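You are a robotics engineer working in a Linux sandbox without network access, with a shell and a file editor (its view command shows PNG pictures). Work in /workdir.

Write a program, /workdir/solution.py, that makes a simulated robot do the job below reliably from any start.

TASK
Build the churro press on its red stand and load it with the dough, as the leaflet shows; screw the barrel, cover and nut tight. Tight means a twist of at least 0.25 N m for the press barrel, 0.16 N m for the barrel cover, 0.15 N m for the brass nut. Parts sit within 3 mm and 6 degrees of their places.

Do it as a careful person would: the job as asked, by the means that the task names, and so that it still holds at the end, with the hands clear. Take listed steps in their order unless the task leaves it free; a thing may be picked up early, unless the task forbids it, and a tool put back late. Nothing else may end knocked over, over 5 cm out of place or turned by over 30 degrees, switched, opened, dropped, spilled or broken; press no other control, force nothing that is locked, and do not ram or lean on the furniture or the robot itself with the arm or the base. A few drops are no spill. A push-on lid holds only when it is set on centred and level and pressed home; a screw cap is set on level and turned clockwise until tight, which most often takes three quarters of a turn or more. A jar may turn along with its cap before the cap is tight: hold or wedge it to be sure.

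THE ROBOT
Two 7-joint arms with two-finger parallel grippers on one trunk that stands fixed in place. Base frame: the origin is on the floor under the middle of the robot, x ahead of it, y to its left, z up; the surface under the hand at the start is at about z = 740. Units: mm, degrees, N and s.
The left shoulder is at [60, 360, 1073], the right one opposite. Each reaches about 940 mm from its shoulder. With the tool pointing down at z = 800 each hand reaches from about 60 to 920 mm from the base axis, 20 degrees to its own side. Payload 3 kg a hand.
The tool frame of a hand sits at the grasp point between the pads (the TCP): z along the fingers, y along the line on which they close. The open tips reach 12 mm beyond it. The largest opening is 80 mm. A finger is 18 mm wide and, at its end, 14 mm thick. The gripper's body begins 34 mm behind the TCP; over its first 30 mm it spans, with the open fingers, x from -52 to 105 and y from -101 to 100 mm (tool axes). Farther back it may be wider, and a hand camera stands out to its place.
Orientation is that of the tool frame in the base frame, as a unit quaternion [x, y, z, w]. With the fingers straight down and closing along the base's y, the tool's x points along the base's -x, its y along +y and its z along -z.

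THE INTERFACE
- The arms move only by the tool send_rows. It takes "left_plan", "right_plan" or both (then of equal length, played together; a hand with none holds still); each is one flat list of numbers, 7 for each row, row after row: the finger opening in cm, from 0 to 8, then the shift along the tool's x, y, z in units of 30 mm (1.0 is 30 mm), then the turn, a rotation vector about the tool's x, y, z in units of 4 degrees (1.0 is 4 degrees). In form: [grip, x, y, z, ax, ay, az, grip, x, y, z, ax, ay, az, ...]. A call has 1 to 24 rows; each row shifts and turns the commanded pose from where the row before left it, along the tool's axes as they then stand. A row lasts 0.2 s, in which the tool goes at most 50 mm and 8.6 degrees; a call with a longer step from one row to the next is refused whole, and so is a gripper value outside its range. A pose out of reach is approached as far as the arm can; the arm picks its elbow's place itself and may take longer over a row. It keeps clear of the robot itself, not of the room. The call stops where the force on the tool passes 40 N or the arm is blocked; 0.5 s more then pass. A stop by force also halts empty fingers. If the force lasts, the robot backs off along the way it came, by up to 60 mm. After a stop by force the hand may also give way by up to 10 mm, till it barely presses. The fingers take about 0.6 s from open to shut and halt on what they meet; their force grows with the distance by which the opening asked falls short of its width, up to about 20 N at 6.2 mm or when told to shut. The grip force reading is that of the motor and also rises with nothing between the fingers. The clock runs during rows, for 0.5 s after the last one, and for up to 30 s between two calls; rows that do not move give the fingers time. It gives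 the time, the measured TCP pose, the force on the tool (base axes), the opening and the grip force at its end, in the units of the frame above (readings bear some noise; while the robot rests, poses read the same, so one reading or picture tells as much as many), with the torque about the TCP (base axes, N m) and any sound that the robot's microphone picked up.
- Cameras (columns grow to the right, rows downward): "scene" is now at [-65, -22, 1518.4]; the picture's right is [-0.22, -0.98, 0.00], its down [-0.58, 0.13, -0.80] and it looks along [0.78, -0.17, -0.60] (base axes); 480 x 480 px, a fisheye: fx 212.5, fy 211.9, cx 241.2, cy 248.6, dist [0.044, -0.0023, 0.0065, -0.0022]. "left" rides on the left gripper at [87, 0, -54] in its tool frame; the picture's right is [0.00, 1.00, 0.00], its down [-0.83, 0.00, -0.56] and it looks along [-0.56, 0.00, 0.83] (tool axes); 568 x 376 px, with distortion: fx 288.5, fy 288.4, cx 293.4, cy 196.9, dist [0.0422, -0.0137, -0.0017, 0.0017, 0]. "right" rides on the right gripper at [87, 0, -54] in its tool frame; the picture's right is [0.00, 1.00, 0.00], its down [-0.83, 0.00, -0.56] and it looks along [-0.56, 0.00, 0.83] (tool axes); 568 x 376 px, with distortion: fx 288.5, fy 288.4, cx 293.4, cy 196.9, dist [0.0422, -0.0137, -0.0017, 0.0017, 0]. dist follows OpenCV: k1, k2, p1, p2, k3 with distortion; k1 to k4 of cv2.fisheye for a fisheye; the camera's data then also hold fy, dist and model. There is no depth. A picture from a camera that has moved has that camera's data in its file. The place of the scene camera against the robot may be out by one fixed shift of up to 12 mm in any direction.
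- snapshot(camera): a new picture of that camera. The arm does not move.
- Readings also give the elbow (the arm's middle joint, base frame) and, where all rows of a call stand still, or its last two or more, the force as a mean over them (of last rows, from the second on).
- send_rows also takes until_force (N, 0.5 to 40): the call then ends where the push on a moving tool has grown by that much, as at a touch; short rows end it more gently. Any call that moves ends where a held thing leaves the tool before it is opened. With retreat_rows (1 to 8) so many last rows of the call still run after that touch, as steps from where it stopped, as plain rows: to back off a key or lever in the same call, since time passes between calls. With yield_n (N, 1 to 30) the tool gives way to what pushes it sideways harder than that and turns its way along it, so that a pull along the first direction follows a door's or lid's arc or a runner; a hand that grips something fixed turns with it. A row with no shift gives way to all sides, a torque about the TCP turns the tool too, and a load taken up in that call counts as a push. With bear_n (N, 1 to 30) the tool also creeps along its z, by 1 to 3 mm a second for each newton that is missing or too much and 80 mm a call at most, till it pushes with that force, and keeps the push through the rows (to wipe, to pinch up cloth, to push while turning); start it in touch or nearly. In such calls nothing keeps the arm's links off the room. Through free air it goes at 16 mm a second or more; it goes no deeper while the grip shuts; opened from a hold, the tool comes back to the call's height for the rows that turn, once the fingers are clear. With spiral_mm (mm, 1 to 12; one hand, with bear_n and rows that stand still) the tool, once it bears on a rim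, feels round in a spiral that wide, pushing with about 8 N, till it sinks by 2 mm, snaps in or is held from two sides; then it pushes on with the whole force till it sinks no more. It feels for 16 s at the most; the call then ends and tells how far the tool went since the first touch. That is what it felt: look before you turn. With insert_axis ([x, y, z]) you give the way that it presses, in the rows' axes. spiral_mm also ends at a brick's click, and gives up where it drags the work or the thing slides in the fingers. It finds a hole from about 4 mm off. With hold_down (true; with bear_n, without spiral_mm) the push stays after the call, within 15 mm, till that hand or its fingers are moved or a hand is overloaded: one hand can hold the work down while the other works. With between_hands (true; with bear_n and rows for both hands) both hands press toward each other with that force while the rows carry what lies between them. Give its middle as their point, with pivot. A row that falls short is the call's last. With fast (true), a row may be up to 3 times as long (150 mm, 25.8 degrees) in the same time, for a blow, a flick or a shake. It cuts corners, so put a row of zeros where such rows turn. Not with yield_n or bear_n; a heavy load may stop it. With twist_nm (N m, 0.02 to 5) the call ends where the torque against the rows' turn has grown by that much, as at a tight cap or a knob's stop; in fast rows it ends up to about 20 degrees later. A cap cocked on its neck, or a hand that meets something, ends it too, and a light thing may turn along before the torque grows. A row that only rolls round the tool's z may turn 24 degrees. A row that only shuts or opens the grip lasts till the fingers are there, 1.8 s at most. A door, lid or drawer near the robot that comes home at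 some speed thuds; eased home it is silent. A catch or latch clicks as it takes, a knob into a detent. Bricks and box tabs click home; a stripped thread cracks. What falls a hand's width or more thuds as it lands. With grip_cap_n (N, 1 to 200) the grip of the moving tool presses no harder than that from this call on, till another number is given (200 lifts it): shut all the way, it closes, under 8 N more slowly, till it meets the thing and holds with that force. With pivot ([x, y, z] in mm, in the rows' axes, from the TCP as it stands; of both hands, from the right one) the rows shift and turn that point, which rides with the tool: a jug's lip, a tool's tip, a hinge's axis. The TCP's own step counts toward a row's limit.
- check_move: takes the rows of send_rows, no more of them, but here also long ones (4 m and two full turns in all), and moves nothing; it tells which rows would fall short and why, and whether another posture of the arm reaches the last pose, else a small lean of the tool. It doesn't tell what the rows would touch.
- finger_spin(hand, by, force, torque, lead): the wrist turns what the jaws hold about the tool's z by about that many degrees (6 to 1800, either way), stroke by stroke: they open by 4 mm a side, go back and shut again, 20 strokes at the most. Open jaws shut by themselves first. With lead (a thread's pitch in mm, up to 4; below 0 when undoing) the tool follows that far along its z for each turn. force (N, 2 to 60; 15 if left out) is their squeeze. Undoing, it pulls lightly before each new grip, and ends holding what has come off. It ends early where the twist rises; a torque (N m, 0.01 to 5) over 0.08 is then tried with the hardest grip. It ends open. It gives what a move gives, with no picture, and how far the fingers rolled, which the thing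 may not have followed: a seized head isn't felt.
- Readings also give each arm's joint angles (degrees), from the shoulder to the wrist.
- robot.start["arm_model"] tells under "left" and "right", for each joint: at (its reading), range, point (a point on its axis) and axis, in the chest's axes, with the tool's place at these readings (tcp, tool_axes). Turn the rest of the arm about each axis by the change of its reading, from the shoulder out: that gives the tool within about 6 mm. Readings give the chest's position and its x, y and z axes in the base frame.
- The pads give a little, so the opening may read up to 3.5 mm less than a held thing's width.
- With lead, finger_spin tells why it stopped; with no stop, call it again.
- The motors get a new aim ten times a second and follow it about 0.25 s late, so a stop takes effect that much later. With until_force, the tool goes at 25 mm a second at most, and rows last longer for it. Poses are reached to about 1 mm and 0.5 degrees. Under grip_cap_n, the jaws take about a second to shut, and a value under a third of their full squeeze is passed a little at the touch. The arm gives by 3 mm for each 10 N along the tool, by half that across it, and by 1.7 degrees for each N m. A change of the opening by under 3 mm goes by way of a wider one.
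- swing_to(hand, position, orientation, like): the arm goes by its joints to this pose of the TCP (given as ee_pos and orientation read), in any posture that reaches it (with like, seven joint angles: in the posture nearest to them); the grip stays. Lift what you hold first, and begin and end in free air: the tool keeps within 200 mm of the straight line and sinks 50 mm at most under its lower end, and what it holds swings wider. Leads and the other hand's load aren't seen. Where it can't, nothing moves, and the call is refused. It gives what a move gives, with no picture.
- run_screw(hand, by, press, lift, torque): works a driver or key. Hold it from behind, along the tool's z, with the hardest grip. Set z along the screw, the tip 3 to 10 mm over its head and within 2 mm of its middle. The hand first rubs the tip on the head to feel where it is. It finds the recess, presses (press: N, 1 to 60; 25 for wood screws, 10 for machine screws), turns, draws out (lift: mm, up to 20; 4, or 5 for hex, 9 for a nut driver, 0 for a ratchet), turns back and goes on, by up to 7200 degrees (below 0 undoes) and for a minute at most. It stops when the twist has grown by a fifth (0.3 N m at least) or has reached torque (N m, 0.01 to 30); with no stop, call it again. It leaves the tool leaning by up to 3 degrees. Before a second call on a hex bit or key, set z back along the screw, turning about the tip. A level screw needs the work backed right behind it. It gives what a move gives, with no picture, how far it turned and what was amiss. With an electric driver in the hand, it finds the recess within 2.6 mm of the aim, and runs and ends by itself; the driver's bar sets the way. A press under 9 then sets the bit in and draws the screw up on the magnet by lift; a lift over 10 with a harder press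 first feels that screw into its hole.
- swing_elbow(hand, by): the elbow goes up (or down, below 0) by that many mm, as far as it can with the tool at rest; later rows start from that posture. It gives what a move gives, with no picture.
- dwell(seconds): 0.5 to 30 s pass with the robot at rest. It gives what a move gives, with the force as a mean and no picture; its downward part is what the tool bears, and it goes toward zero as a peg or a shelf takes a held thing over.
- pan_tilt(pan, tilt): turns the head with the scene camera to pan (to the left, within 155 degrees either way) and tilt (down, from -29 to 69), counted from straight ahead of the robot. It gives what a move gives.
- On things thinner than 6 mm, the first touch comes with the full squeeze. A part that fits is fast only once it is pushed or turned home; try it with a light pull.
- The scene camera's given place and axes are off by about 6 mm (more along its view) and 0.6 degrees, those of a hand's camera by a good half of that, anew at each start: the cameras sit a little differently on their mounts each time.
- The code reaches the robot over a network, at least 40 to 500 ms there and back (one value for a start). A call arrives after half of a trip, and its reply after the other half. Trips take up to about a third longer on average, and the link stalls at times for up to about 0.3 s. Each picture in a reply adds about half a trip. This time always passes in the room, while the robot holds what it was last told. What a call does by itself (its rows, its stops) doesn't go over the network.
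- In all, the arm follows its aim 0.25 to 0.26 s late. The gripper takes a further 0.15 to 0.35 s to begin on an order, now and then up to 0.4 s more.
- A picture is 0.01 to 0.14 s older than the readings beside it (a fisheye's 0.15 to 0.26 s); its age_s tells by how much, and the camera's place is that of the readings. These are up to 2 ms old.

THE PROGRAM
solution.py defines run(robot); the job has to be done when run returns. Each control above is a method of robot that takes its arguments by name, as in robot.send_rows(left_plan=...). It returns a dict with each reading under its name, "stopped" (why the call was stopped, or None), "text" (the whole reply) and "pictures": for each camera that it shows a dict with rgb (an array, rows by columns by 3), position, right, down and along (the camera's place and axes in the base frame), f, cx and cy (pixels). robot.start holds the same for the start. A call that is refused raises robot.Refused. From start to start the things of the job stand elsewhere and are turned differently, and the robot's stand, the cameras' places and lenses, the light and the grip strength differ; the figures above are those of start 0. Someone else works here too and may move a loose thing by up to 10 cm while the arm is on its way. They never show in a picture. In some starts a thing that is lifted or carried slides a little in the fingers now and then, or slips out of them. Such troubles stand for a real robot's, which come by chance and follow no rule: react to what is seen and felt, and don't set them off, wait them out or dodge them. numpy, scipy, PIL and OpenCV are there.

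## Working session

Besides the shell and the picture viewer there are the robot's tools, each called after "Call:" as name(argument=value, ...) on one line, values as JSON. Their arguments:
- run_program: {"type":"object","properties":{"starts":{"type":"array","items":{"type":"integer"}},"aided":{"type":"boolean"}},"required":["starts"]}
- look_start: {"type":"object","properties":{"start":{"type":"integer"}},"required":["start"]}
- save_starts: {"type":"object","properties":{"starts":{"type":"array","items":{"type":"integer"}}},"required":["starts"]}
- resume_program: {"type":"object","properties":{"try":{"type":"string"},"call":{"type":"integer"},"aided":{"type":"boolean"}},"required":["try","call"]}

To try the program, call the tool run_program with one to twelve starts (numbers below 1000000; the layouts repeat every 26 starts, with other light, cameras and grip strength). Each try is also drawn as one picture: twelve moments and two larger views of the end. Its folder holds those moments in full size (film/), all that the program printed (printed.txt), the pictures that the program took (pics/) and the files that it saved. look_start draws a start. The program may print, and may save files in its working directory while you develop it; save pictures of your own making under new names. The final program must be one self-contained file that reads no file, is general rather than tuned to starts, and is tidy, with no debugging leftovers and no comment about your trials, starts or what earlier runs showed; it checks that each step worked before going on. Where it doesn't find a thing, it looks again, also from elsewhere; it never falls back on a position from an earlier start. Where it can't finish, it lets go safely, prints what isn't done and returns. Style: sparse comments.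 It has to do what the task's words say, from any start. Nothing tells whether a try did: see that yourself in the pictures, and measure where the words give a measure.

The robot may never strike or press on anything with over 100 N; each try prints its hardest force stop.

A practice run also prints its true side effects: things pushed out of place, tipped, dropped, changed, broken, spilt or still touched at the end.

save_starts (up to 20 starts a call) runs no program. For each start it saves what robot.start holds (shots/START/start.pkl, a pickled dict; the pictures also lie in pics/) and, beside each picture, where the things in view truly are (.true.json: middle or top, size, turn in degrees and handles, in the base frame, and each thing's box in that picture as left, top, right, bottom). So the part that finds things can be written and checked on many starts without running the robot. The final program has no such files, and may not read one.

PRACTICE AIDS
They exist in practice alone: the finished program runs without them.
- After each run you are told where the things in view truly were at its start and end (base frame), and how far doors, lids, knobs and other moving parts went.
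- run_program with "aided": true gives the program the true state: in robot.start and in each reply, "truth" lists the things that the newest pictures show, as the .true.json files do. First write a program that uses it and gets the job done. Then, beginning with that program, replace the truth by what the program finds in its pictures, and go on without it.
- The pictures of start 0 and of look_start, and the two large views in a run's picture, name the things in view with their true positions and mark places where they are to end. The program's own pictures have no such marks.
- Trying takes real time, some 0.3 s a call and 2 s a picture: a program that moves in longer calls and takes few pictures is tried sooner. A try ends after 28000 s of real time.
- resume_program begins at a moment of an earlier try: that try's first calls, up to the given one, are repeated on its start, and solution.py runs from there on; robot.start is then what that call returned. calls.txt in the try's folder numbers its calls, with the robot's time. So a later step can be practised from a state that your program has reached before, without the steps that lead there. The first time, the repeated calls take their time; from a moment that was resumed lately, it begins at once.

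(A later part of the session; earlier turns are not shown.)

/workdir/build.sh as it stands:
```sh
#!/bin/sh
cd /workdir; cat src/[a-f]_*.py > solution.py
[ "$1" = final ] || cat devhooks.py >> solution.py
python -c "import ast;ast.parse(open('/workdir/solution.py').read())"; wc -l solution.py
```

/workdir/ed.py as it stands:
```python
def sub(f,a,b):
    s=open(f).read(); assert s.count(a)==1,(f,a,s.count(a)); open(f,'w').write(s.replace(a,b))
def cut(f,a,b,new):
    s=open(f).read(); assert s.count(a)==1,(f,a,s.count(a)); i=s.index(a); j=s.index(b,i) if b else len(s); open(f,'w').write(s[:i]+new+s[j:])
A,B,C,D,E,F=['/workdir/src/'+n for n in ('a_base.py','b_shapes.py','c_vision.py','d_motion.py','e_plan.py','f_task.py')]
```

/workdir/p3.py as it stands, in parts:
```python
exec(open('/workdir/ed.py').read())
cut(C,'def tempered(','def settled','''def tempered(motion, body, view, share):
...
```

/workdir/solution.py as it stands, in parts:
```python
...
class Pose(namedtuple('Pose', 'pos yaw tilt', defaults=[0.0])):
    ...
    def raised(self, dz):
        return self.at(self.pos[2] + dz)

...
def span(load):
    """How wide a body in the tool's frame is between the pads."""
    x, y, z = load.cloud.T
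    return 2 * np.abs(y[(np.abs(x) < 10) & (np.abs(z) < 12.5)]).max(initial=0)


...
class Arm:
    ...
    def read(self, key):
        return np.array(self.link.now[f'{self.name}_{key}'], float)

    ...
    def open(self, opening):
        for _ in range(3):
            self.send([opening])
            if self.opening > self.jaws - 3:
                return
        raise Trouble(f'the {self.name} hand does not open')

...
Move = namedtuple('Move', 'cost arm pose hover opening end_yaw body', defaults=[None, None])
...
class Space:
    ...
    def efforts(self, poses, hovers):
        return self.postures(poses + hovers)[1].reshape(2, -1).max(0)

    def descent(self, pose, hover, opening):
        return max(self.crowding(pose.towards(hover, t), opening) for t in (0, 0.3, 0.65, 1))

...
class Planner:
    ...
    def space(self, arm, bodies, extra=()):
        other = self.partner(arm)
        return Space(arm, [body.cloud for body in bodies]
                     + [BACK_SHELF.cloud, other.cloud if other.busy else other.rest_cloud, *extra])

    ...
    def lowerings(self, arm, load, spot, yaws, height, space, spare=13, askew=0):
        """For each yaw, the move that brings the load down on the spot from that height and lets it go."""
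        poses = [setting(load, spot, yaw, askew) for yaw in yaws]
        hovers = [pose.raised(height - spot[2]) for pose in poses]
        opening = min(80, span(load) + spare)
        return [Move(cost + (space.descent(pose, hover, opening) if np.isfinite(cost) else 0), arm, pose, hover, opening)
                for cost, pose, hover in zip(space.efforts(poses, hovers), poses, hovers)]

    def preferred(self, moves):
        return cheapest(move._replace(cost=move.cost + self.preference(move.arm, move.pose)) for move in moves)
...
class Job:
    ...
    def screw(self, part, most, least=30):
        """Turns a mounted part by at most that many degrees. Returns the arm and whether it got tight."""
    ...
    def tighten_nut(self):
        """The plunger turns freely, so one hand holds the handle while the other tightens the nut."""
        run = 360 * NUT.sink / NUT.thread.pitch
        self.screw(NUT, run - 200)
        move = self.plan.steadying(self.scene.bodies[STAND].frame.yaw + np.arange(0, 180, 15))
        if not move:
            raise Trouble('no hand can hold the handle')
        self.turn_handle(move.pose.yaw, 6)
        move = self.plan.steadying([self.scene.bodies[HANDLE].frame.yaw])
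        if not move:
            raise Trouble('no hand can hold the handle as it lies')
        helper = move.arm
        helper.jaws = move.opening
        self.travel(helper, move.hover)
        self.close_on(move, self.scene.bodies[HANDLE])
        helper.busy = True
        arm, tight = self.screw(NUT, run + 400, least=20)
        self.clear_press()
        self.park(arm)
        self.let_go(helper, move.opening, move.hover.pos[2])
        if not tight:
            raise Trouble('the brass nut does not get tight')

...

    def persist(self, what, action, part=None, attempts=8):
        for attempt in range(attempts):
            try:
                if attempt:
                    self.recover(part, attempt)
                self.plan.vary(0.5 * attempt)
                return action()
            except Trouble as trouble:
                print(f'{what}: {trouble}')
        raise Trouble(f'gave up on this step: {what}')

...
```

```bash
cd /workdir && cat > p4.py <<'E'
exec(open('/workdir/ed.py').read())
sub(E,'''        opening = min(80, span(load) + spare)
        return [Move(cost + (space.descent(pose, hover, opening) if np.isfinite(cost) else 0), arm, pose, hover, opening)
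                for cost, pose, hover in zip(space.efforts(poses, hovers), poses, hovers)]
''','''        opening = min(80, span(load) + spare)
        slack = 2 if arm.load else 0  # a grip may have come out lower than planned
        return [Move(cost + space.descent(pose.raised(slack), hover, opening) if np.isfinite(cost) else cost,
                     arm, pose, hover, opening) for cost, pose, hover in zip(space.efforts(poses, hovers), poses, hovers)]
''')
sub(F,'''        arm, tight = self.screw(NUT, run + 400, least=20)
''','''        arm, tight = self.screw(NUT, run + 400, least=20)
        if tight:  # the pads slip on the nut, so it gains from being turned on
            self.screw(NUT, 90, least=20)
''')
sub(F,"attempts=8","attempts=10")
E
python p4.py && ./build.sh final && python - <<'E'
import ast,re,collections
src=open('/workdir/solution.py').read(); t=ast.parse(src)
names=collections.Counter(n.id for n in ast.walk(t) if isinstance(n,ast.Name) and isinstance(n.ctx,ast.Load))
attrs=collections.Counter(n.attr for n in ast.walk(t) if isinstance(n,ast.Attribute) and isinstance(n.ctx,ast.Load))
for n in ast.walk(t):
    if isinstance(n,(ast.FunctionDef,ast.ClassDef)) and not n.name.startswith('__') and not names[n.name] and not attrs[n.name]: print('unused',n.name)
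    if isinstance(n,ast.Attribute) and isinstance(n.ctx,ast.Store) and not attrs[n.attr]: print('unused attr',n.attr)
for n in t.body:
    if isinstance(n,ast.Assign):
        for x in ast.walk(n.targets[0]):
            if isinstance(x,ast.Name) and not names[x.id]: print('unused const',x.id)
for f in ast.walk(t):
    if isinstance(f,ast.FunctionDef):
        st={n.id for n in ast.walk(f) if isinstance(n,ast.Name) and isinstance(n.ctx,ast.Store)}|{a.arg for a in f.args.args}
        ld={n.id for n in ast.walk(f) if isinstance(n,ast.Name) and isinstance(n.ctx,ast.Load)}
        if st-ld-{'_','self'}: print(f.name,st-ld-{'_','self'})
print(collections.Counter(min(len(l)//5*5,135) for l in src.split('\n') if len(l)>=115))
print([i+1 for i,l in enumerate(src.split('\n')) if len(l)>125])
print(re.findall(r'\n\n\n\n+',src))
E
```

```text
2005 solution.py
Counter({115: 25, 120: 16, 125: 4, 130: 3})
[633, 1379, 1696, 1712, 1844, 1852]
['\n\n\n\n']
```

```bash
cd /workdir && awk 'length>120{print FILENAME":"FNR": "$0}' src/*.py; tail -c 120 src/a_base.py | cat -A | tail -5; head -3 src/b_shapes.py | cat -A; head -3 src/d_motion.py | cat -A;  tail -2 src/c_vision.py | cat -A | cut -c1-50
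```

```text
src/c_vision.py:153:         return vec(np.sum(ramp(np.array(edges), 0.1, 0.5)), len(edges), np.sum(ramp(np.array(skin), 0.1, 0.6)), len(skin))
src/c_vision.py:294:     scores = np.array([cv2.filter2D(plan, -1, cv2.warpAffine(kernel, cv2.getRotationMatrix2D(centre, yaw, 1), kernel.shape),
src/c_vision.py:299:     return [(best[cell], resting(shape, about_z(yaws[scores.argmax(0)[cell]]) @ rot, points[cell], floor)) for cell in peaks]
src/c_vision.py:317:     return max((2 * plate.half[2] for plate, spot in plates if plate.distance(vec(spot[:2], plate.middle[2])) < slack), default=0)
src/c_vision.py:454:         match, body = search(shape, attitudes(shape, shape in self.strays), views, self.others(shape, *carried), area, 6)
src/c_vision.py:589:         if norm(off[:2]) < 2.5 + slack and off[2] < 2 + slack + 6 * bool(part.thread) and body.frame.lean < 3.5 + 2 * slack:
src/d_motion.py:169:         stop = reply['stopped'] or next((words for words in ('out of reach', 'leant on') if words in reply['text']), None)
src/e_plan.py:98:         count = 2 + int(max(norm(goal.pos - start.pos) / 22, np.hypot(goal.yaw - start.yaw, goal.tilt - start.tilt) / 10))
src/e_plan.py:128:         return self.variety * whim + abs(pose.yaw - arm.aim.yaw) / 2000 - 0.15 * pose.near(arm.aim.at(pose.pos[2]), 12, 5)
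src/e_plan.py:136:                 for pose in (start.towards(goal, 0.5), start, goal) for reach in (450, 600) for height in (950, 1090, 1170)]
src/e_plan.py:137:         vias += [Pose(pose.pos + UP * rise, pose.yaw) for pose in (start, goal) if abs(pose.tilt) > 5 for rise in (60, 130)]
src/e_plan.py:138:         return [start, goal, *ups, *downs, *vias], range(2, 2 + len(ups)), range(2 + len(ups), 2 + len(ups) + len(downs))
src/e_plan.py:212:             move = cheapest(move._replace(opening=opening, cost=move.cost + extra + space.descent(move.pose, move.hover, opening))
src/e_plan.py:230:                      arm, pose, hover, opening) for cost, pose, hover in zip(space.efforts(poses, hovers), poses, hovers)]
src/e_plan.py:284:             move = self.preferred(self.lowerings(arm, load, spot, windings(arm, spot, 0, 30), TABLE + 35, space, 22, askew))
src/f_task.py:169:         self.scene.bodies[part] = resting(part, about_z(body.frame.yaw) if body.frame.lean < 45 else body.frame.rot, body.middle)
src/f_task.py:185:         if arm.feel(move.pose, force=5) or arm.feel(move.pose.shifted(move.body.middle - self.scene.bodies[part].middle), force=8):
src/f_task.py:317:         return move.pose._replace(pos=vec(self.scene.on_axis(0)[:2], underside + part.tips + reach_below(move.pose.tilt) + 1))
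src/f_task.py:325:         if move.end_yaw - 25 < arm.aim.yaw < move.pose.yaw + 25 and arm.aim._replace(yaw=move.pose.yaw).near(move.pose, 14, 3):
r.tilt) < angle$
$
    def towards(self, other, t):$
        return Pose(*(a + (b - a) * t for a, b in zip(self, other)))$
$
$
$
# ---------------------------------------------------------------- the shapes of things$
$
# ---------------------------------------------------------------- the arms$
$
        if norm(off[:2]) < 2.5 + slack and off[2] 
            self.enter_mounted(body)$
```

```bash
cd /workdir && ls && wc -l src/*.py && awk 'length>120 {print FILENAME": "FNR": "length}' src/*.py && cat build.sh
```

```text
build.sh
camu.py
dev.py
devhooks.py
e1.py
e2.py
e3.py
e4.py
e5.py
e6.py
ed.py
ex1.py
ex10.py
ex11.py
ex12.py
ex13.py
ex2.py
ex3.py
ex4.py
ex5.py
ex6.py
ex7.py
ex8.py
ex9.py
exlib.py
exp_drop.py
exp_flip.py
exp_hang.py
exp_rim.py
exp_sab.py
exp_tw.py
held.txt
layouts.py
lg.py
lib0.py
lying.pkl
mont.py
p1.py
p2.py
p3.py
p4.py
pics
runs
shots
solution.py
src
src_021
src_024
src_028
src_030
src_031
src_045
src_046
start0
sv.py
t_97.py
t_acc.py
t_cal.py
t_close.py
t_col.py
t_col2.py
t_dbg.py
t_det.py
t_det2.py
t_dough.py
t_find.py
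t_find2.py
t_find3.py
t_find4.py
t_hand.py
t_held.py
t_held2.py
t_ik.py
t_ik2.py
t_ik3.py
t_in.py
t_late.py
t_moved.py
t_noz.py
t_perch.py
t_plan.py
t_set.py
t_sharp.py
t_sl2.py
t_slide.py
t_steady.py
t_track.py
t_v.py
t_wind.py
up.py
v
v1.png
view.png
  102 src/a_base.py
  214 src/b_shapes.py
  590 src/c_vision.py
  261 src/d_motion.py
  360 src/e_plan.py
  478 src/f_task.py
 2005 total
src/c_vision.py: 153: 122
src/c_vision.py: 294: 124
src/c_vision.py: 299: 125
src/c_vision.py: 317: 130
src/c_vision.py: 454: 121
src/c_vision.py: 589: 124
src/d_motion.py: 169: 122
src/e_plan.py: 98: 122
src/e_plan.py: 128: 122
src/e_plan.py: 136: 124
src/e_plan.py: 137: 124
src/e_plan.py: 138: 121
src/e_plan.py: 212: 130
src/e_plan.py: 230: 122
src/e_plan.py: 284: 124
src/f_task.py: 169: 129
src/f_task.py: 185: 131
src/f_task.py: 317: 126
src/f_task.py: 325: 127
#!/bin/sh
cd /workdir; cat src/[a-f]_*.py > solution.py
[ "$1" = final ] || cat devhooks.py >> solution.py
python -c "import ast;ast.parse(open('/workdir/solution.py').read())"; wc -l solution.py
```

```bash
cd /workdir && cat src/a_base.py src/b_shapes.py
```

```text
"""Builds the churro press on its stand, following the ten steps of the leaflet."""
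from collections import namedtuple
from functools import cache, cached_property
from itertools import product

import cv2
import numpy as np
from scipy import ndimage
from scipy.sparse.csgraph import dijkstra
from scipy.spatial import cKDTree
from scipy.spatial.transform import Rotation

TABLE = 740.0
UP = np.array([0.0, 0.0, 1.0])


class Trouble(Exception):
    """A step did not go as planned."""


def vec(*values):
    return np.hstack(values).astype(float)


def norm(v):
    return np.linalg.norm(v, axis=-1)


def unit(v):
    return v / (norm(v)[..., None] + 1e-12)


def wrap(angle, period=360.0):
    return (angle + period / 2) % period - period / 2


def turn(rotvec):
    return Rotation.from_rotvec(rotvec, degrees=True).as_matrix()


def rotvec(matrix):
    return Rotation.from_matrix(matrix).as_rotvec(degrees=True)


def about_z(angle):
    c, s = np.cos(np.radians(angle)), np.sin(np.radians(angle))
    return np.array([[c, -s, 0], [s, c, 0], [0, 0, 1]])


def about_y(angle):
    c, s = np.cos(np.radians(angle)), np.sin(np.radians(angle))
    return np.array([[c, 0, s], [0, 1, 0], [-s, 0, c]])


def bearing(v):
    return float(np.degrees(np.arctan2(v[1], v[0])))


class Frame(namedtuple('Frame', 'pos rot')):
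    def points(self, local):
        return local @ self.rot.T + self.pos

    def local(self, points):
        return (points - self.pos) @ self.rot

    def then(self, other):
        return Frame(self.points(other.pos), self.rot @ other.rot)

    def inverse(self):
        return Frame(-self.pos @ self.rot, self.rot.T)

    @property
    def yaw(self):
        return bearing(self.rot[:, 0])

    @property
    def lean(self):
        return float(np.degrees(np.arccos(np.clip(self.rot[2, 2], -1, 1))))


class Pose(namedtuple('Pose', 'pos yaw tilt', defaults=[0.0])):
    """A tool pose whose fingers close level. Yaw is not wrapped; a positive tilt raises the camera."""

    @property
    def frame(self):
        return Frame(self.pos, about_z(self.yaw) @ about_y(self.tilt + 180))

    def at(self, z):
        return self._replace(pos=vec(self.pos[:2], z))

    def shifted(self, shift):
        return self._replace(pos=self.pos + shift)

    def raised(self, dz):
        return self.at(self.pos[2] + dz)

    def near(self, other, shift, angle):
        return norm(self.pos - other.pos) < shift and np.hypot(self.yaw - other.yaw, self.tilt - other.tilt) < angle

    def towards(self, other, t):
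        return Pose(*(a + (b - a) * t for a, b in zip(self, other)))



# ---------------------------------------------------------------- the shapes of things

RED, ORANGE, BRASS, GREY, BROWN, CREAM, SHINY, HAND, NOTHING = range(9)


def segment(a, b, step):
    count = max(1, int(round(norm(b - a) / step)))
    return a + (np.arange(count)[:, None] + 0.5) / count * (b - a), np.tile((b - a) / norm(b - a), (count, 1))


def stacked(rows):
    return tuple(np.concatenate(column) for column in zip(*rows))


class Solid(namedtuple('Solid', 'colour middle half round bore bevel')):
    """An upright box, cylinder or tube with rounded edges."""

    def distance(self, points):
        q = np.abs(points - self.middle)
        if self.round:
            radial = norm(q[..., :2])
            across = np.maximum(radial - self.half[0], self.bore - radial) if self.bore else radial - self.half[0]
            q = np.stack([across, q[..., 2] - self.half[2]], -1)
        else:
            q = q - self.half
        return norm(np.maximum(q, 0)) + np.minimum(q.max(-1), 0)

    def entry(self, eye, rays):
        """Where each ray from the eye first meets the solid, as a multiple of the ray."""
        eye = eye - self.middle
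        rays = np.where(np.abs(rays) < 1e-9, 1e-9, rays).T
        ends = (-self.half - eye)[:, None] / rays, (self.half - eye)[:, None] / rays
        first, last = np.minimum(*ends).max(0), np.maximum(*ends).min(0)
        if self.round:
            flat = rays[0] ** 2 + rays[1] ** 2
            nearest = -(eye[:2] @ rays[:2]) / flat
            miss = eye[:2] @ eye[:2] / flat - nearest ** 2
            outer, inner = (np.sqrt(np.maximum(r ** 2 / flat - miss, 0)) for r in (self.half[0], self.bore))
            first, last = np.maximum(first, nearest - outer), np.minimum(last, nearest + outer)
            first = np.where(np.abs(first - nearest) < inner, nearest + inner, first)
        return np.where((first < last) & (last > 0), first, np.inf)

    @property
    def corners(self):
        return self.half * [[1, 1, 0], [-1, 1, 0], [-1, -1, 0], [1, -1, 0]]

    def outline(self, step, radius=None):
        """Points round the cross-section, and the directions along it."""
        if not self.round:
            return stacked(segment(a, b, step) for a, b in zip(self.corners, np.roll(self.corners, -1, 0)))
        radius = radius or self.half[0]
        angle = np.linspace(0, 2 * np.pi, max(8, int(2 * np.pi * radius / step)), endpoint=False)
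        cos, sin = np.cos(angle), np.sin(angle)
        return radius * np.c_[cos, sin, 0 * cos], np.c_[-sin, cos, 0 * cos]

    def rims(self, step):
        """Points on the level edges, the directions along them, and the corners that rounding takes off."""
        loops = [(*self.outline(step), 1)] + ([(*self.outline(step, self.bore), 0)] if self.bore else [])
        return stacked((points + self.middle + self.half * UP * end, along,
                        outer * self.bevel * (np.cross(along, UP) + UP * end))
                       for points, along, outer in loops for end in (1, -1))

    def flanks(self, eye, step):
        feet, bevel = self.corners, self.bevel
        if self.round:
            toward = (eye - self.middle) * [1, 1, 0]
            reach = max(norm(toward), self.half[0])
            spread = np.degrees(np.arccos(self.half[0] / reach))
            feet, bevel = [about_z(side * spread) @ toward * self.half[0] / reach for side in (1, -1)], 0
        points, along = segment(self.middle - self.half * UP, self.middle + self.half * UP, step)
        return stacked((points + foot, along, 0 * points + bevel * np.sign(foot)) for foot in feet)

    def skin(self, step):
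        rise = self.half * UP
        wall = self.outline(step)[0] + segment(-rise, rise, step)[0][:, None]
        if self.round:
            radii = segment(vec(self.bore, 0, 0), self.half * [1, 0, 0], step)[0][:, 0]
            face = np.vstack([self.outline(step, radius)[0] for radius in radii])
        else:
            x, y = (segment(-self.half * axis, self.half * axis, step)[0] for axis in np.eye(3)[:2])
            face = (x + y[:, None]).reshape(-1, 3)
        return np.vstack([wall.reshape(-1, 3), face + rise, face - rise]) + self.middle


def tube(colour, width, low, high, bore=0.0, x=0.0, bevel=0.5):
    return Solid(colour, vec(x, 0, (low + high) / 2), vec(width, width, high - low) / 2, True, bore / 2, bevel)


def block(colour, *ranges, bevel=0.5):
    return Solid(colour, np.mean(ranges, 1), np.abs(np.diff(ranges)[:, 0]) / 2, False, 0.0, bevel)


class Shape:
    """Solids that make up one thing. Its frame lies in the middle of its underside. `period` is the
    turn after which it looks the same, 0 for a round thing; `leans` are the ways it may lie after a fall."""

    def __init__(self, name, solids, period=0, leans=()):
        self.name, self.solids, self.period, self.leans = name, solids, period, leans
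        self.colour = min(s.colour for s in solids)
        self.height = max(s.middle[2] + s.half[2] for s in solids)
        self.radius = max(norm(s.middle[:2]) + (s.half[0] if s.round else norm(s.half[:2])) for s in solids)
        self.size = np.hypot(self.radius, self.height / 2)
        self.step = float(np.clip(self.size / 16, 2, 12))

    @cached_property
    def rims(self):
        return stacked(s.rims(self.step) for s in self.solids)

    @cached_property
    def skin(self):
        skin = np.vstack([s.skin(self.step * 1.6) for s in self.solids])
        return skin[self.distance(skin) > -0.1]

    @cached_property
    def cloud(self):
        return np.vstack([self.skin, self.rims[0][::2]])

    def distance(self, points):
        return np.min([s.distance(points) for s in self.solids], 0)


# mm a turn; N m that count as tight; N m that end a stroke; degrees a row; mm of the arm's flex that push it on
Thread = namedtuple('Thread', 'pitch twist stop speed push')


class Part(Shape):
    """A thing to mount. It is gripped with the fingertips `tips` above its underside, is set on
    `seat` above the table, and then drops or is screwed down by `sink`."""

    def __init__(self, name, solids, tips, seat, sink=0.0, period=0, leans=(), thread=None):
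        super().__init__(name, solids, period, leans)
        self.tips, self.seat, self.sink, self.thread = tips, seat, sink, thread


class Body(namedtuple('Body', 'shape frame')):
    @property
    def middle(self):
        return self.frame.points(UP * self.shape.height / 2)

    @property
    def cloud(self):
        return self.frame.points(self.shape.cloud)

    def moved(self, motion):
        return Body(self.shape, motion.then(self.frame))

    def shifted(self, shift):
        return Body(self.shape, Frame(self.frame.pos + shift, self.frame.rot))

    def distance(self, points):
        return self.shape.distance(self.frame.local(points))

    def edges(self, eye):
        flanks = [s.flanks(self.frame.local(eye), self.shape.step) for s in self.shape.solids]
        points, along, corners = stacked([self.shape.rims] + flanks)
        return self.frame.points(points), along @ self.frame.rot.T, corners @ self.frame.rot.T


def cast(bodies, eye, rays):
    """For each ray, how far it gets, the body that it meets and the colour there."""
    depth, owner, colour = np.full(len(rays), np.inf), np.full(len(rays), -1), np.full(len(rays), NOTHING)
    units = rays / norm(rays)[:, None]
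    for number, body in enumerate(bodies):
        offset = body.middle - eye
        near = np.flatnonzero(offset @ offset - (units @ offset) ** 2 < body.shape.size ** 2)
        for solid in body.shape.solids if len(near) else []:
            entry = solid.entry(body.frame.local(eye), rays[near] @ body.frame.rot)
            first = entry < depth[near]
            depth[near[first]], owner[near[first]], colour[near[first]] = entry[first], number, solid.colour
    return depth, owner, colour


STAND = Shape('stand', [block(RED, (-80, 80), (-60, 60), (0, 16), bevel=3)] + [
    tube(SHINY, *size, x=x) for x in (-50, 50) for size in ((18, 16, 46), (8, 46, 63))], 180)
COLLAR = Part('nozzle collar', [
    block(GREY, (-62, -28), (-11, 11), (0, 12)), block(GREY, (28, 62), (-11, 11), (0, 12)),
    tube(GREY, 60, 0, 12, 46), tube(GREY, 47.5, 1, 26, 37.5), tube(GREY, 40, 0, 22, 24),
    tube(SHINY, 9.6, 11.9, 12.1, x=-50, bevel=0), tube(SHINY, 9.6, 11.9, 12.1, x=50, bevel=0)],
    tips=13.5, seat=46, period=180)
NOZZLE = Part('star nozzle', [tube(BRASS, 36, 0, 14, bevel=1)], tips=5.5, seat=68, leans=[90])
RING = Part('sealing ring', [tube(ORANGE, 59, 0, 6, 49.5)], tips=1.5, seat=58)
BARREL = Part('press barrel', [tube(SHINY, 58, 0, 107, 50), tube(RED, 62, 107, 114, 51)],
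              tips=77, seat=70, sink=6, leans=[90], thread=Thread(2.0, 0.25, 0.33, 7.5, 2.5))
DOUGH = Part('dough', [tube(CREAM, 43, 0, 58, bevel=4)], tips=45, seat=135, sink=53, leans=[90])
PLUNGER = Part('plunger', [tube(GREY, 47, 0, 12), tube(SHINY, 10, 12, 107), tube(SHINY, 8.5, 107, 120),
                           tube(SHINY, 6, 120, 135.5)], tips=104, seat=140, leans=[99])
COVER = Part('barrel cover', [tube(SHINY, 47, 0, 8, 11.5), tube(RED, 60, 8, 24, 11.5, bevel=1.5)],
             tips=10, seat=175, sink=6, leans=[90, 180], thread=Thread(2.0, 0.16, 0.25, 7.5, 2.5))
HANDLE = Part('handle', [block(BROWN, (-60, 60), (-12, 12), (0, 14), bevel=1),
                         block(BROWN, (-4.3, 4.3), (-4.3, 4.3), (13.9, 14.1), bevel=0)],
              tips=2, seat=248, period=180)
NUT = Part('brass nut', [tube(BRASS, 14, 0, 4, 6), tube(BRASS, 25.2, 4, 18, bevel=1)],
           tips=3.5, seat=267.8, sink=5.8, leans=[90, 180], thread=Thread(1.0, 0.15, 0.17, 18, 3.5))
STEPS = [COLLAR, NOZZLE, RING, BARREL, DOUGH, PLUNGER, COVER, HANDLE, NUT]

BOARD = Shape('dough board', [block(GREY, (-55, 55), (-50, 50), (0, 12))], 180)
LEAFLET = Shape('leaflet', [block(GREY, (0, 130), (-220, 220), (0, 300))], 360)
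BACK_SHELF = Shape('back of the counter', [block(GREY, (945, 1000), (-720, 720), (TABLE, TABLE + 135))])
LEAFLET_FOOT = Shape('leaflet', [block(GREY, (0, 40), (-210, 210), (0, 1)),
                                 block(SHINY, (40, 60), (-230, 230), (0, 1))], 360)


@cache
def fingers(opening):
    ranges = [((-9.5, 9.5), (-1, 15), (2, 12)), ((-9.5, 9.5), (-2, 19), (-10, 2)),
              ((-10, 10), (0, 29), (-22, -10)), ((-11, 11), (2, 40), (-34, -22))]
    return [block(HAND, x, side * (opening / 2 + np.array(y)), z) for x, y, z in ranges for side in (1, -1)]


PALM = [block(HAND, (-21, 21), (-104, 104), (-52, -34)), block(HAND, (-33, 33), (-104, 104), (-150, -52)),
        block(HAND, (-53, -30), (-20, 20), (-85, -44)), block(HAND, (30, 80), (-18, 18), (-102, -70)),
        block(HAND, (76, 113), (-24, 24), (-86, -48)), tube(HAND, 100, -270, -105)]
```

```bash
cd /workdir && cat -n src/c_vision.py | sed -n 1,300p
```

```text
     1	
     2	
     3	# ---------------------------------------------------------------- seeing
     4	
     5	def ramp(value, low, high):
     6	    return np.clip((value - low) / (high - low), 0, 1)
     7	
     8	
     9	def sample(image, pixels):
    10	    pixels = pixels.astype(np.float32)
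    11	    return cv2.remap(image, pixels[..., 0], pixels[..., 1], cv2.INTER_LINEAR, borderMode=cv2.BORDER_REPLICATE)
    12	
    13	
    14	def twist(pivot, motion):
    15	    """The rigid motion by three shifts and three turns along the axes of the pivot frame."""
    16	    return pivot.then(Frame(motion[:3], turn(motion[3:]))).then(pivot.inverse())
    17	
    18	
    19	class Camera:
    20	    """What has been learnt about a hand camera: the table's colour in it, and how it sits on its mount."""
    21	
    22	    def __init__(self):
    23	        self.table = None
    24	        self.error = np.zeros(6)
    25	
    26	
    27	class View:
    28	    def __init__(self, camera, picture, tool, opening):
    29	        self.camera, self.tool = camera, tool
    30	        axes = np.array([picture[key] for key in ('right', 'down', 'along')], float).T
    31	        self.nominal = Frame(np.array(picture['position'], float), Rotation.from_matrix(axes).as_matrix())
    32	        self.focal, self.centre = vec(picture['f'], picture['fy']), vec(picture['cx'], picture['cy'])
    33	        self.dist = np.array(picture['dist'], float)
    34	        self.hand = Body(Shape('hand', fingers(opening)), tool)
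    35	        self.rgb = cv2.GaussianBlur(np.float32(picture['rgb']), (0, 0), 0.7)
    36	        self.limits = np.array(self.rgb.shape[1::-1]) - 1
    37	        if camera.table is None:
    38	            camera.table = np.median(self.tones()[40:260, 150:420], (0, 1))
    39	
    40	    def tones(self):
    41	        red, green, blue = np.log(self.rgb + 6).transpose(2, 0, 1)
    42	        return np.dstack([red - green, green - blue, (red + green) / 2])
    43	
    44	    @cached_property
    45	    def tints(self):
    46	        """For each colour, how much every pixel looks like it, judged against the table."""
    47	        red, warm, light = (self.tones() - self.camera.table).transpose(2, 0, 1)
    48	        yellow = warm - 1.3 * red
    49	        wood = light[(np.abs(red) < 0.06) & (np.abs(yellow) < 0.06)]
    50	        light = light - (np.median(wood) if len(wood) > 10000 else 0)
    51	        return {RED: ramp(-yellow, 0.25, 0.75) * ramp(red - warm, 0.25, 0.5),
    52	                ORANGE: ramp(red, 0.08, 0.4) * ramp(warm, -0.15, -0.03) * ramp(light, -1.2, -0.8),
    53	                BRASS: ramp(yellow, 0.15, 0.5),
    54	                GREY: ramp(-red, 0.03, 0.13) * ramp(-warm, 0.05, 0.2),
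    55	                BROWN: np.maximum(ramp(-yellow, 0.03, 0.17), ramp(-light, 1.0, 1.4))
    56	                * ramp(-red, -0.62, -0.45) * ramp(-light, 0.1, 0.35),
    57	                CREAM: ramp(cv2.GaussianBlur(yellow, (0, 0), 0.8), 0.03, 0.1) * ramp(-yellow, -0.35, -0.25)}
    58	
    59	    @cached_property
    60	    def clear(self):
    61	        """1 where the fingers are not in the way."""
    62	        mask = np.ones(self.rgb.shape[:2], np.float32)
    63	        for solid in self.hand.shape.solids:
    64	            corners = np.vstack([solid.middle + solid.corners + end * solid.half * UP for end in (1, -1)])
    65	            cv2.fillConvexPoly(mask, cv2.convexHull(np.int32(self.project(self.tool.points(corners)))), 0)
    66	        return cv2.erode(mask, np.ones((9, 9)))
    67	
    68	    @property
    69	    def eye(self):
    70	        return self.nominal.then(Frame(self.camera.error[:3], turn(self.camera.error[3:])))
    71	
    72	    def project(self, points):
    73	        local = self.eye.local(points)
    74	        x, y = np.moveaxis(local[..., :2] / np.maximum(local[..., 2:], 1), -1, 0)
    75	        k1, k2, p1, p2, k3 = self.dist
    76	        r2 = np.minimum(x * x + y * y, 2.0)
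    77	        gain = 1 + r2 * (k1 + r2 * (k2 + r2 * k3)) + 2 * (p1 * y + p2 * x).clip(-0.02, 0.02)
    78	        return np.stack([x * gain + p2 * r2, y * gain + p1 * r2], -1) * self.focal + self.centre
    79	
    80	    def shows(self, pixels, margin=3):
    81	        return ((pixels > margin) & (pixels < self.limits - margin)).all(-1)
    82	
    83	    def contour(self, bodies, others):
    84	        """The visible edge points of the bodies, their normals in the picture, and the colours
    85	        on both sides. Where only one side is on the bodies, the normal points off them."""
    86	        eye = self.eye.pos
    87	        points, along, corners = stacked(body.edges(eye) for body in bodies)
    88	        across = np.cross(points - eye, along)
    89	        keep = self.shows(self.project(points)) & (norm(across) > 0.3 * norm(points - eye))
    90	        points, along, corners, across = points[keep], along[keep], corners[keep], unit(across[keep])
    91	        rays = points - eye
    92	        aside = across * np.maximum(0.5, norm(rays) / 500)[:, None]
    93	        casts = cast([*bodies, *others, self.hand], eye, np.vstack([rays - aside, rays + aside]))
    94	        depth, owner, colour = (values.reshape(2, -1) for values in casts)
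    95	        own = (owner >= 0) & (owner < len(bodies))
    96	        gap = (1 - depth) * norm(rays)
    97	        keep = (gap.min(0) < 1) & (own | (gap < 0)).all(0) & (own & (np.abs(gap) < 12)).any(0)
    98	        keep &= (colour != HAND).all(0)
    99	        flip = np.where(own[0] == own[1], colour[0] > colour[1], own[1])
   100	        across[flip], colour[:, flip] = -across[flip], colour[::-1, flip]
   101	        proud = (corners * across).sum(1)
   102	        points = points - across * (np.sign(proud) * np.maximum(np.abs(proud) - norm(corners) / 2 ** 0.5, 0))[:, None]
   103	        points, along, across, colour = points[keep], along[keep], across[keep], colour[:, keep]
   104	        pixels = self.project(points)
   105	        normals = (self.project(points + 0.1 * along) - pixels) @ [[0, 1], [-1, 0]]
   106	        normals *= np.sign((normals * (self.project(points + 0.1 * across) - pixels)).sum(1))[:, None]
   107	        return Contour(points, pixels, unit(normals), *colour)
   108	
   109	    def colour_steps(self, contour, reach):
   110	        """For edges between two colours, how strongly the colour falls off at offsets along the normal."""
   111	        offsets = np.arange(-reach - 2, reach + 2.1, 0.5)
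   112	        steps = np.zeros((len(contour.points), len(offsets) - 8))
   113	        for colour, tint in self.tints.items():
   114	            rows = (contour.inner == colour) & (contour.outer != colour)
   115	            if rows.any():
   116	                profile = sample(tint, contour.pixels[rows, None] + contour.normals[rows, None] * offsets[:, None])
   117	                steps[rows] = (profile[:, :-8] - profile[:, 8:] + profile[:, 2:-6] - profile[:, 6:-2]) / 2
   118	        return offsets[4:-4], steps
   119	
   120	    def light_steps(self, contour, reach):
   121	        offsets = np.arange(-reach - 1, reach + 1.1, 0.5)
   122	        profile = sample(self.rgb, contour.pixels[:, None] + contour.normals[:, None] * offsets[:, None])
   123	        change = norm(profile[:, :-4] - profile[:, 4:]) / (norm(profile.mean(1))[:, None] + 30)
   124	        return offsets[2:-2], change * 4
   125	
   126	    def edge_offsets(self, contour, reach, fine):
   127	        """How far each edge lies from where it should be, in pixels, and how far that can be trusted."""
   128	        offsets, steps = (self.light_steps if fine else self.colour_steps)(contour, reach + 0.5)
   129	        before, middle, after = steps[:, :-2], steps[:, 1:-1], steps[:, 2:]
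   130	        peaks = np.where((middle >= before) & (middle > after), middle, 0)
   131	        best = np.arange(len(steps)), (peaks * (1 - 0.6 * np.abs(offsets[1:-1]) / reach)).argmax(1)
   132	        bend = np.minimum(before[best] + after[best] - 2 * middle[best], -1e-6)
   133	        return offsets[1:-1][best[1]] + (before[best] - after[best]) / bend / 4, ramp(peaks[best], 0.15, 0.6)
   134	
   135	    def slopes(self, contour, pivot):
   136	        """How each edge moves along its normal as the points are shifted and turned in the pivot frame."""
   137	        moved = self.project(contour.points + 0.1 * pivot.rot.T[:, None])
   138	        shift = ((moved - contour.pixels) * contour.normals).sum(-1).T / 0.1
   139	        return np.hstack([shift, np.radians(np.cross(pivot.local(contour.points), shift))])
   140	
   141	    def evidence(self, body, others):
   142	        """The sums and counts of outline points that show an edge, and of skin points with the right colour."""
   143	        contour = self.contour([body], others)
   144	        outline = (contour.inner < SHINY) & (contour.inner != contour.outer)
   145	        edges = self.colour_steps(contour, 1.5)[1].max(1)[outline] if outline.any() else []
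   146	        points = body.frame.points(body.shape.skin)
   147	        pixels, rays = self.project(points), points - self.eye.pos
   148	        depth, owner, colour = cast([body, *others, self.hand], self.eye.pos, rays)
   149	        seen = self.shows(pixels) & (owner == 0) & ((1 - depth) * norm(rays) < 0.5)
   150	        skin = [sample(tint, pixels[None, seen & (colour == key)])[0] for key, tint in self.tints.items()
   151	                if (seen & (colour == key)).any()]
   152	        skin = np.concatenate(skin) if skin else []
   153	        return vec(np.sum(ramp(np.array(edges), 0.1, 0.5)), len(edges), np.sum(ramp(np.array(skin), 0.1, 0.6)), len(skin))
   154	
   155	
   156	Contour = namedtuple('Contour', 'points pixels normals inner outer')
   157	ROUGH = (14, 9, 6, 4)
   158	FINE = (3, 2.5, 2, 2)
   159	CLOSE = (5, 3, 2, 2)
   160	ON_TABLE = vec(50, 50, 0.01, 0.01, 0.01, 50)
   161	
   162	
   163	def measure(view, bodies, others, reach, fine):
   164	    contour = view.contour(bodies, others)
   165	    if not len(contour.points):
   166	        return contour, np.zeros(0), np.zeros(0)
   167	    return contour, *view.edge_offsets(contour, reach, fine)
   168	
   169	
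   170	def robust_step(slopes, offsets, trust, scale, drift, leeway):
   171	    """A least-squares step that discounts stray edges and is held back by the leeway."""
   172	    step = np.zeros(len(drift))
   173	    for widen in (3, 2, 1.4, 1):
   174	        weights = trust / (1 + ((offsets - slopes @ step) / (scale * widen)) ** 2) ** 2 / 4
   175	        step = np.linalg.solve(slopes.T * weights @ slopes + np.diag(leeway ** -2.0),
   176	                               slopes.T @ (weights * offsets) - drift / leeway ** 2)
   177	    return step
   178	
   179	
   180	def fit(bodies, views, others, leeway, rough=ROUGH, fine=FINE, pivot=None):
   181	    """The rigid motion that lays the bodies' edges on those in the pictures."""
   182	    pivot = pivot or Frame(bodies[0].middle, np.eye(3))
   183	    drift, motion = np.zeros(6), Frame(np.zeros(3), np.eye(3))
   184	    for reach, sharp in [(r, False) for r in rough] + [(r, True) for r in fine]:
   185	        here = Frame(motion.points(pivot.pos), pivot.rot)
   186	        rows = []
   187	        for view in views:
   188	            contour, offsets, trust = measure(view, [b.moved(motion) for b in bodies], others, reach, sharp)
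   189	            rows.append((view.slopes(contour, here), offsets, trust))
   190	        step = robust_step(*stacked(rows), reach / 2.5, drift, leeway)
   191	        drift, motion = drift + step, twist(here, step).then(motion)
   192	    return motion
   193	
   194	
   195	def likeness(body, views, others):
   196	    """How well the pictures bear the body out, from 0 to 1."""
   197	    edges, outline, matches, skin = sum(view.evidence(body, others) for view in views)
   198	    return edges / (outline + 8) * np.sqrt(matches / (skin + 3))
   199	
   200	
   201	def crispness(body, views, others):
   202	    """The share of the body's edges on which the pictures have an edge, whatever its colours."""
   203	    trust = np.concatenate([measure(view, [body], others, 1.5, True)[2] for view in views])
   204	    return trust.sum() / (len(trust) + 8)
   205	
   206	
   207	def coverage(body, views, others):
   208	    """The share of the body's visible skin that has the right colour."""
   209	    matches, skin = sum(view.evidence(body, others) for view in views)[2:]
   210	    return matches / (skin + 8)
   211	
   212	
   213	def agreement(body, views, others):
   214	    return likeness(body, views, others) + crispness(body, views, others)
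   215	
   216	
   217	def credence(body, views, others):
   218	    """Stricter than agreement: both the colours and the edges have to suit."""
   219	    return np.sqrt(likeness(body, views, others) * crispness(body, views, others))
   220	
   221	
   222	def calibrate(bodies, views):
   223	    """Finds how the cameras sit on their mounts from bodies that they saw from several sides."""
   224	    cameras = list({id(view.camera): view.camera for view in views}.values())
   225	    leeway = vec(*[[3, 3, 4, 0.5, 0.5, 0.5]] * len(cameras), *[ON_TABLE] * len(bodies))
   226	    for reach, sharp in [(6, False), (4, False), (3, True), (2, True), (2, True)]:
   227	        rows = []
   228	        for number, body in enumerate(bodies):
   229	            for view in views:
   230	                contour, offsets, trust = measure(view, [body], [b for b in bodies if b is not body], reach, sharp)
   231	                slopes = np.zeros((len(offsets), len(cameras) + len(bodies), 6))
   232	                slopes[:, cameras.index(view.camera)] = -view.slopes(contour, view.eye)
   233	                slopes[:, len(cameras) + number] = view.slopes(contour, Frame(body.middle, np.eye(3)))
   234	                rows.append((slopes.reshape(len(offsets), len(leeway)), offsets, trust))
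   235	        drift = vec(*[camera.error for camera in cameras], np.zeros(6 * len(bodies)))
   236	        steps = robust_step(*stacked(rows), reach / 2.5, drift, leeway).reshape(-1, 6)
   237	        for camera, step in zip(cameras, steps):
   238	            camera.error = camera.error + step
   239	        bodies = [b.moved(twist(Frame(b.middle, np.eye(3)), step)) for b, step in zip(bodies, steps[len(cameras):])]
   240	    return bodies
   241	
   242	
   243	# ---------------------------------------------------------------- finding things
   244	
   245	CELL = 3.0
   246	WORKTOP = np.array([[270.0, -690], [970, 690]])
   247	LOOSE = vec(50, 50, 8, 12, 12, 50)
   248	SNUG = vec(1.5, 1.5, 0.01, 0.01, 0.01, 20)
   249	HELD_FAST = vec(1.5, 0.5, 1.5, 0.01, 0.01, 0.01)
   250	BETWEEN_PADS = vec(3, 0.3, 5, 0.5, 8, 8)
   251	
   252	
   253	def resting(shape, rot, spot, floor=TABLE):
   254	    """The shape turned by rot, with its middle over the spot and its lowest point on the floor."""
   255	    middle = rot @ UP * shape.height / 2
   256	    return Body(shape, Frame(vec(spot[:2] - middle[:2], floor - (shape.cloud @ rot[2]).min()), rot))
   257	
   258	
   259	def attitudes(shape, fallen):
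   260	    return [about_y(lean) for lean in (0, *(shape.leans if fallen else ()))]
   261	
   262	
   263	def overhead(views, colour, height, area):
   264	    """The share of the pictures that show the colour at each cell of a level plane."""
   265	    axes = [np.arange(low, high, CELL) for low, high in area.T]
   266	    points = np.stack(np.meshgrid(*axes, [height], indexing='ij'), -1)[:, :, 0]
   267	    total = weight = 0
   268	    for view in views:
   269	        pixels = view.project(points)
   270	        clear = view.shows(pixels) * sample(view.clear, pixels)
   271	        total, weight = total + clear * sample(view.tints[colour], pixels), weight + clear
   272	    return points, np.float32(total / (weight + 0.3))
   273	
   274	
   275	def stencil(body):
   276	    """The coloured top of a body over the origin as a filter, and the height of that top."""
   277	    half = int(body.shape.size / CELL) + 6
   278	    cells = np.moveaxis(np.mgrid[-half:half + 1, -half:half + 1, :1], 0, -1).reshape(-1, 3) * CELL
   279	    eye = UP * 1e5
   280	    depth, _, colour = cast([body], eye, cells + UP * TABLE - eye)
   281	    inside = (colour == body.shape.colour).reshape(2 * half + 1, -1)
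   282	    around = ndimage.binary_dilation(inside, iterations=5) & (colour == NOTHING).reshape(inside.shape)
   283	    height = np.median(eye[2] + depth[inside.ravel()] * (TABLE - eye[2]))
   284	    return np.float32(inside / inside.sum() - 0.7 * around / around.sum()), height
   285	
   286	
   287	def proposals(shape, rot, views, area, count, yaws=None, floor=TABLE):
   288	    """The places where the colours in the pictures best suit the shape lying as rot says."""
   289	    if yaws is None:
   290	        yaws = range(0, 180 if shape.period else 360, 12) if shape.period or abs(rot[2, 2]) < 0.9 else [0]
   291	    kernel, height = stencil(resting(shape, rot, np.zeros(2)))
   292	    points, plan = overhead(views, shape.colour, height + floor - TABLE, area)
   293	    centre = (len(kernel) // 2,) * 2
   294	    scores = np.array([cv2.filter2D(plan, -1, cv2.warpAffine(kernel, cv2.getRotationMatrix2D(centre, yaw, 1), kernel.shape),
   295	                                    borderType=cv2.BORDER_CONSTANT) for yaw in yaws])
   296	    best = scores.max(0)
   297	    peaks = np.argwhere((best == ndimage.maximum_filter(best, 9)) & (best > 0.06))
   298	    peaks = sorted(map(tuple, peaks), key=lambda cell: -best[cell])[:count]
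   299	    return [(best[cell], resting(shape, about_z(yaws[scores.argmax(0)[cell]]) @ rot, points[cell], floor)) for cell in peaks]
   300	
```

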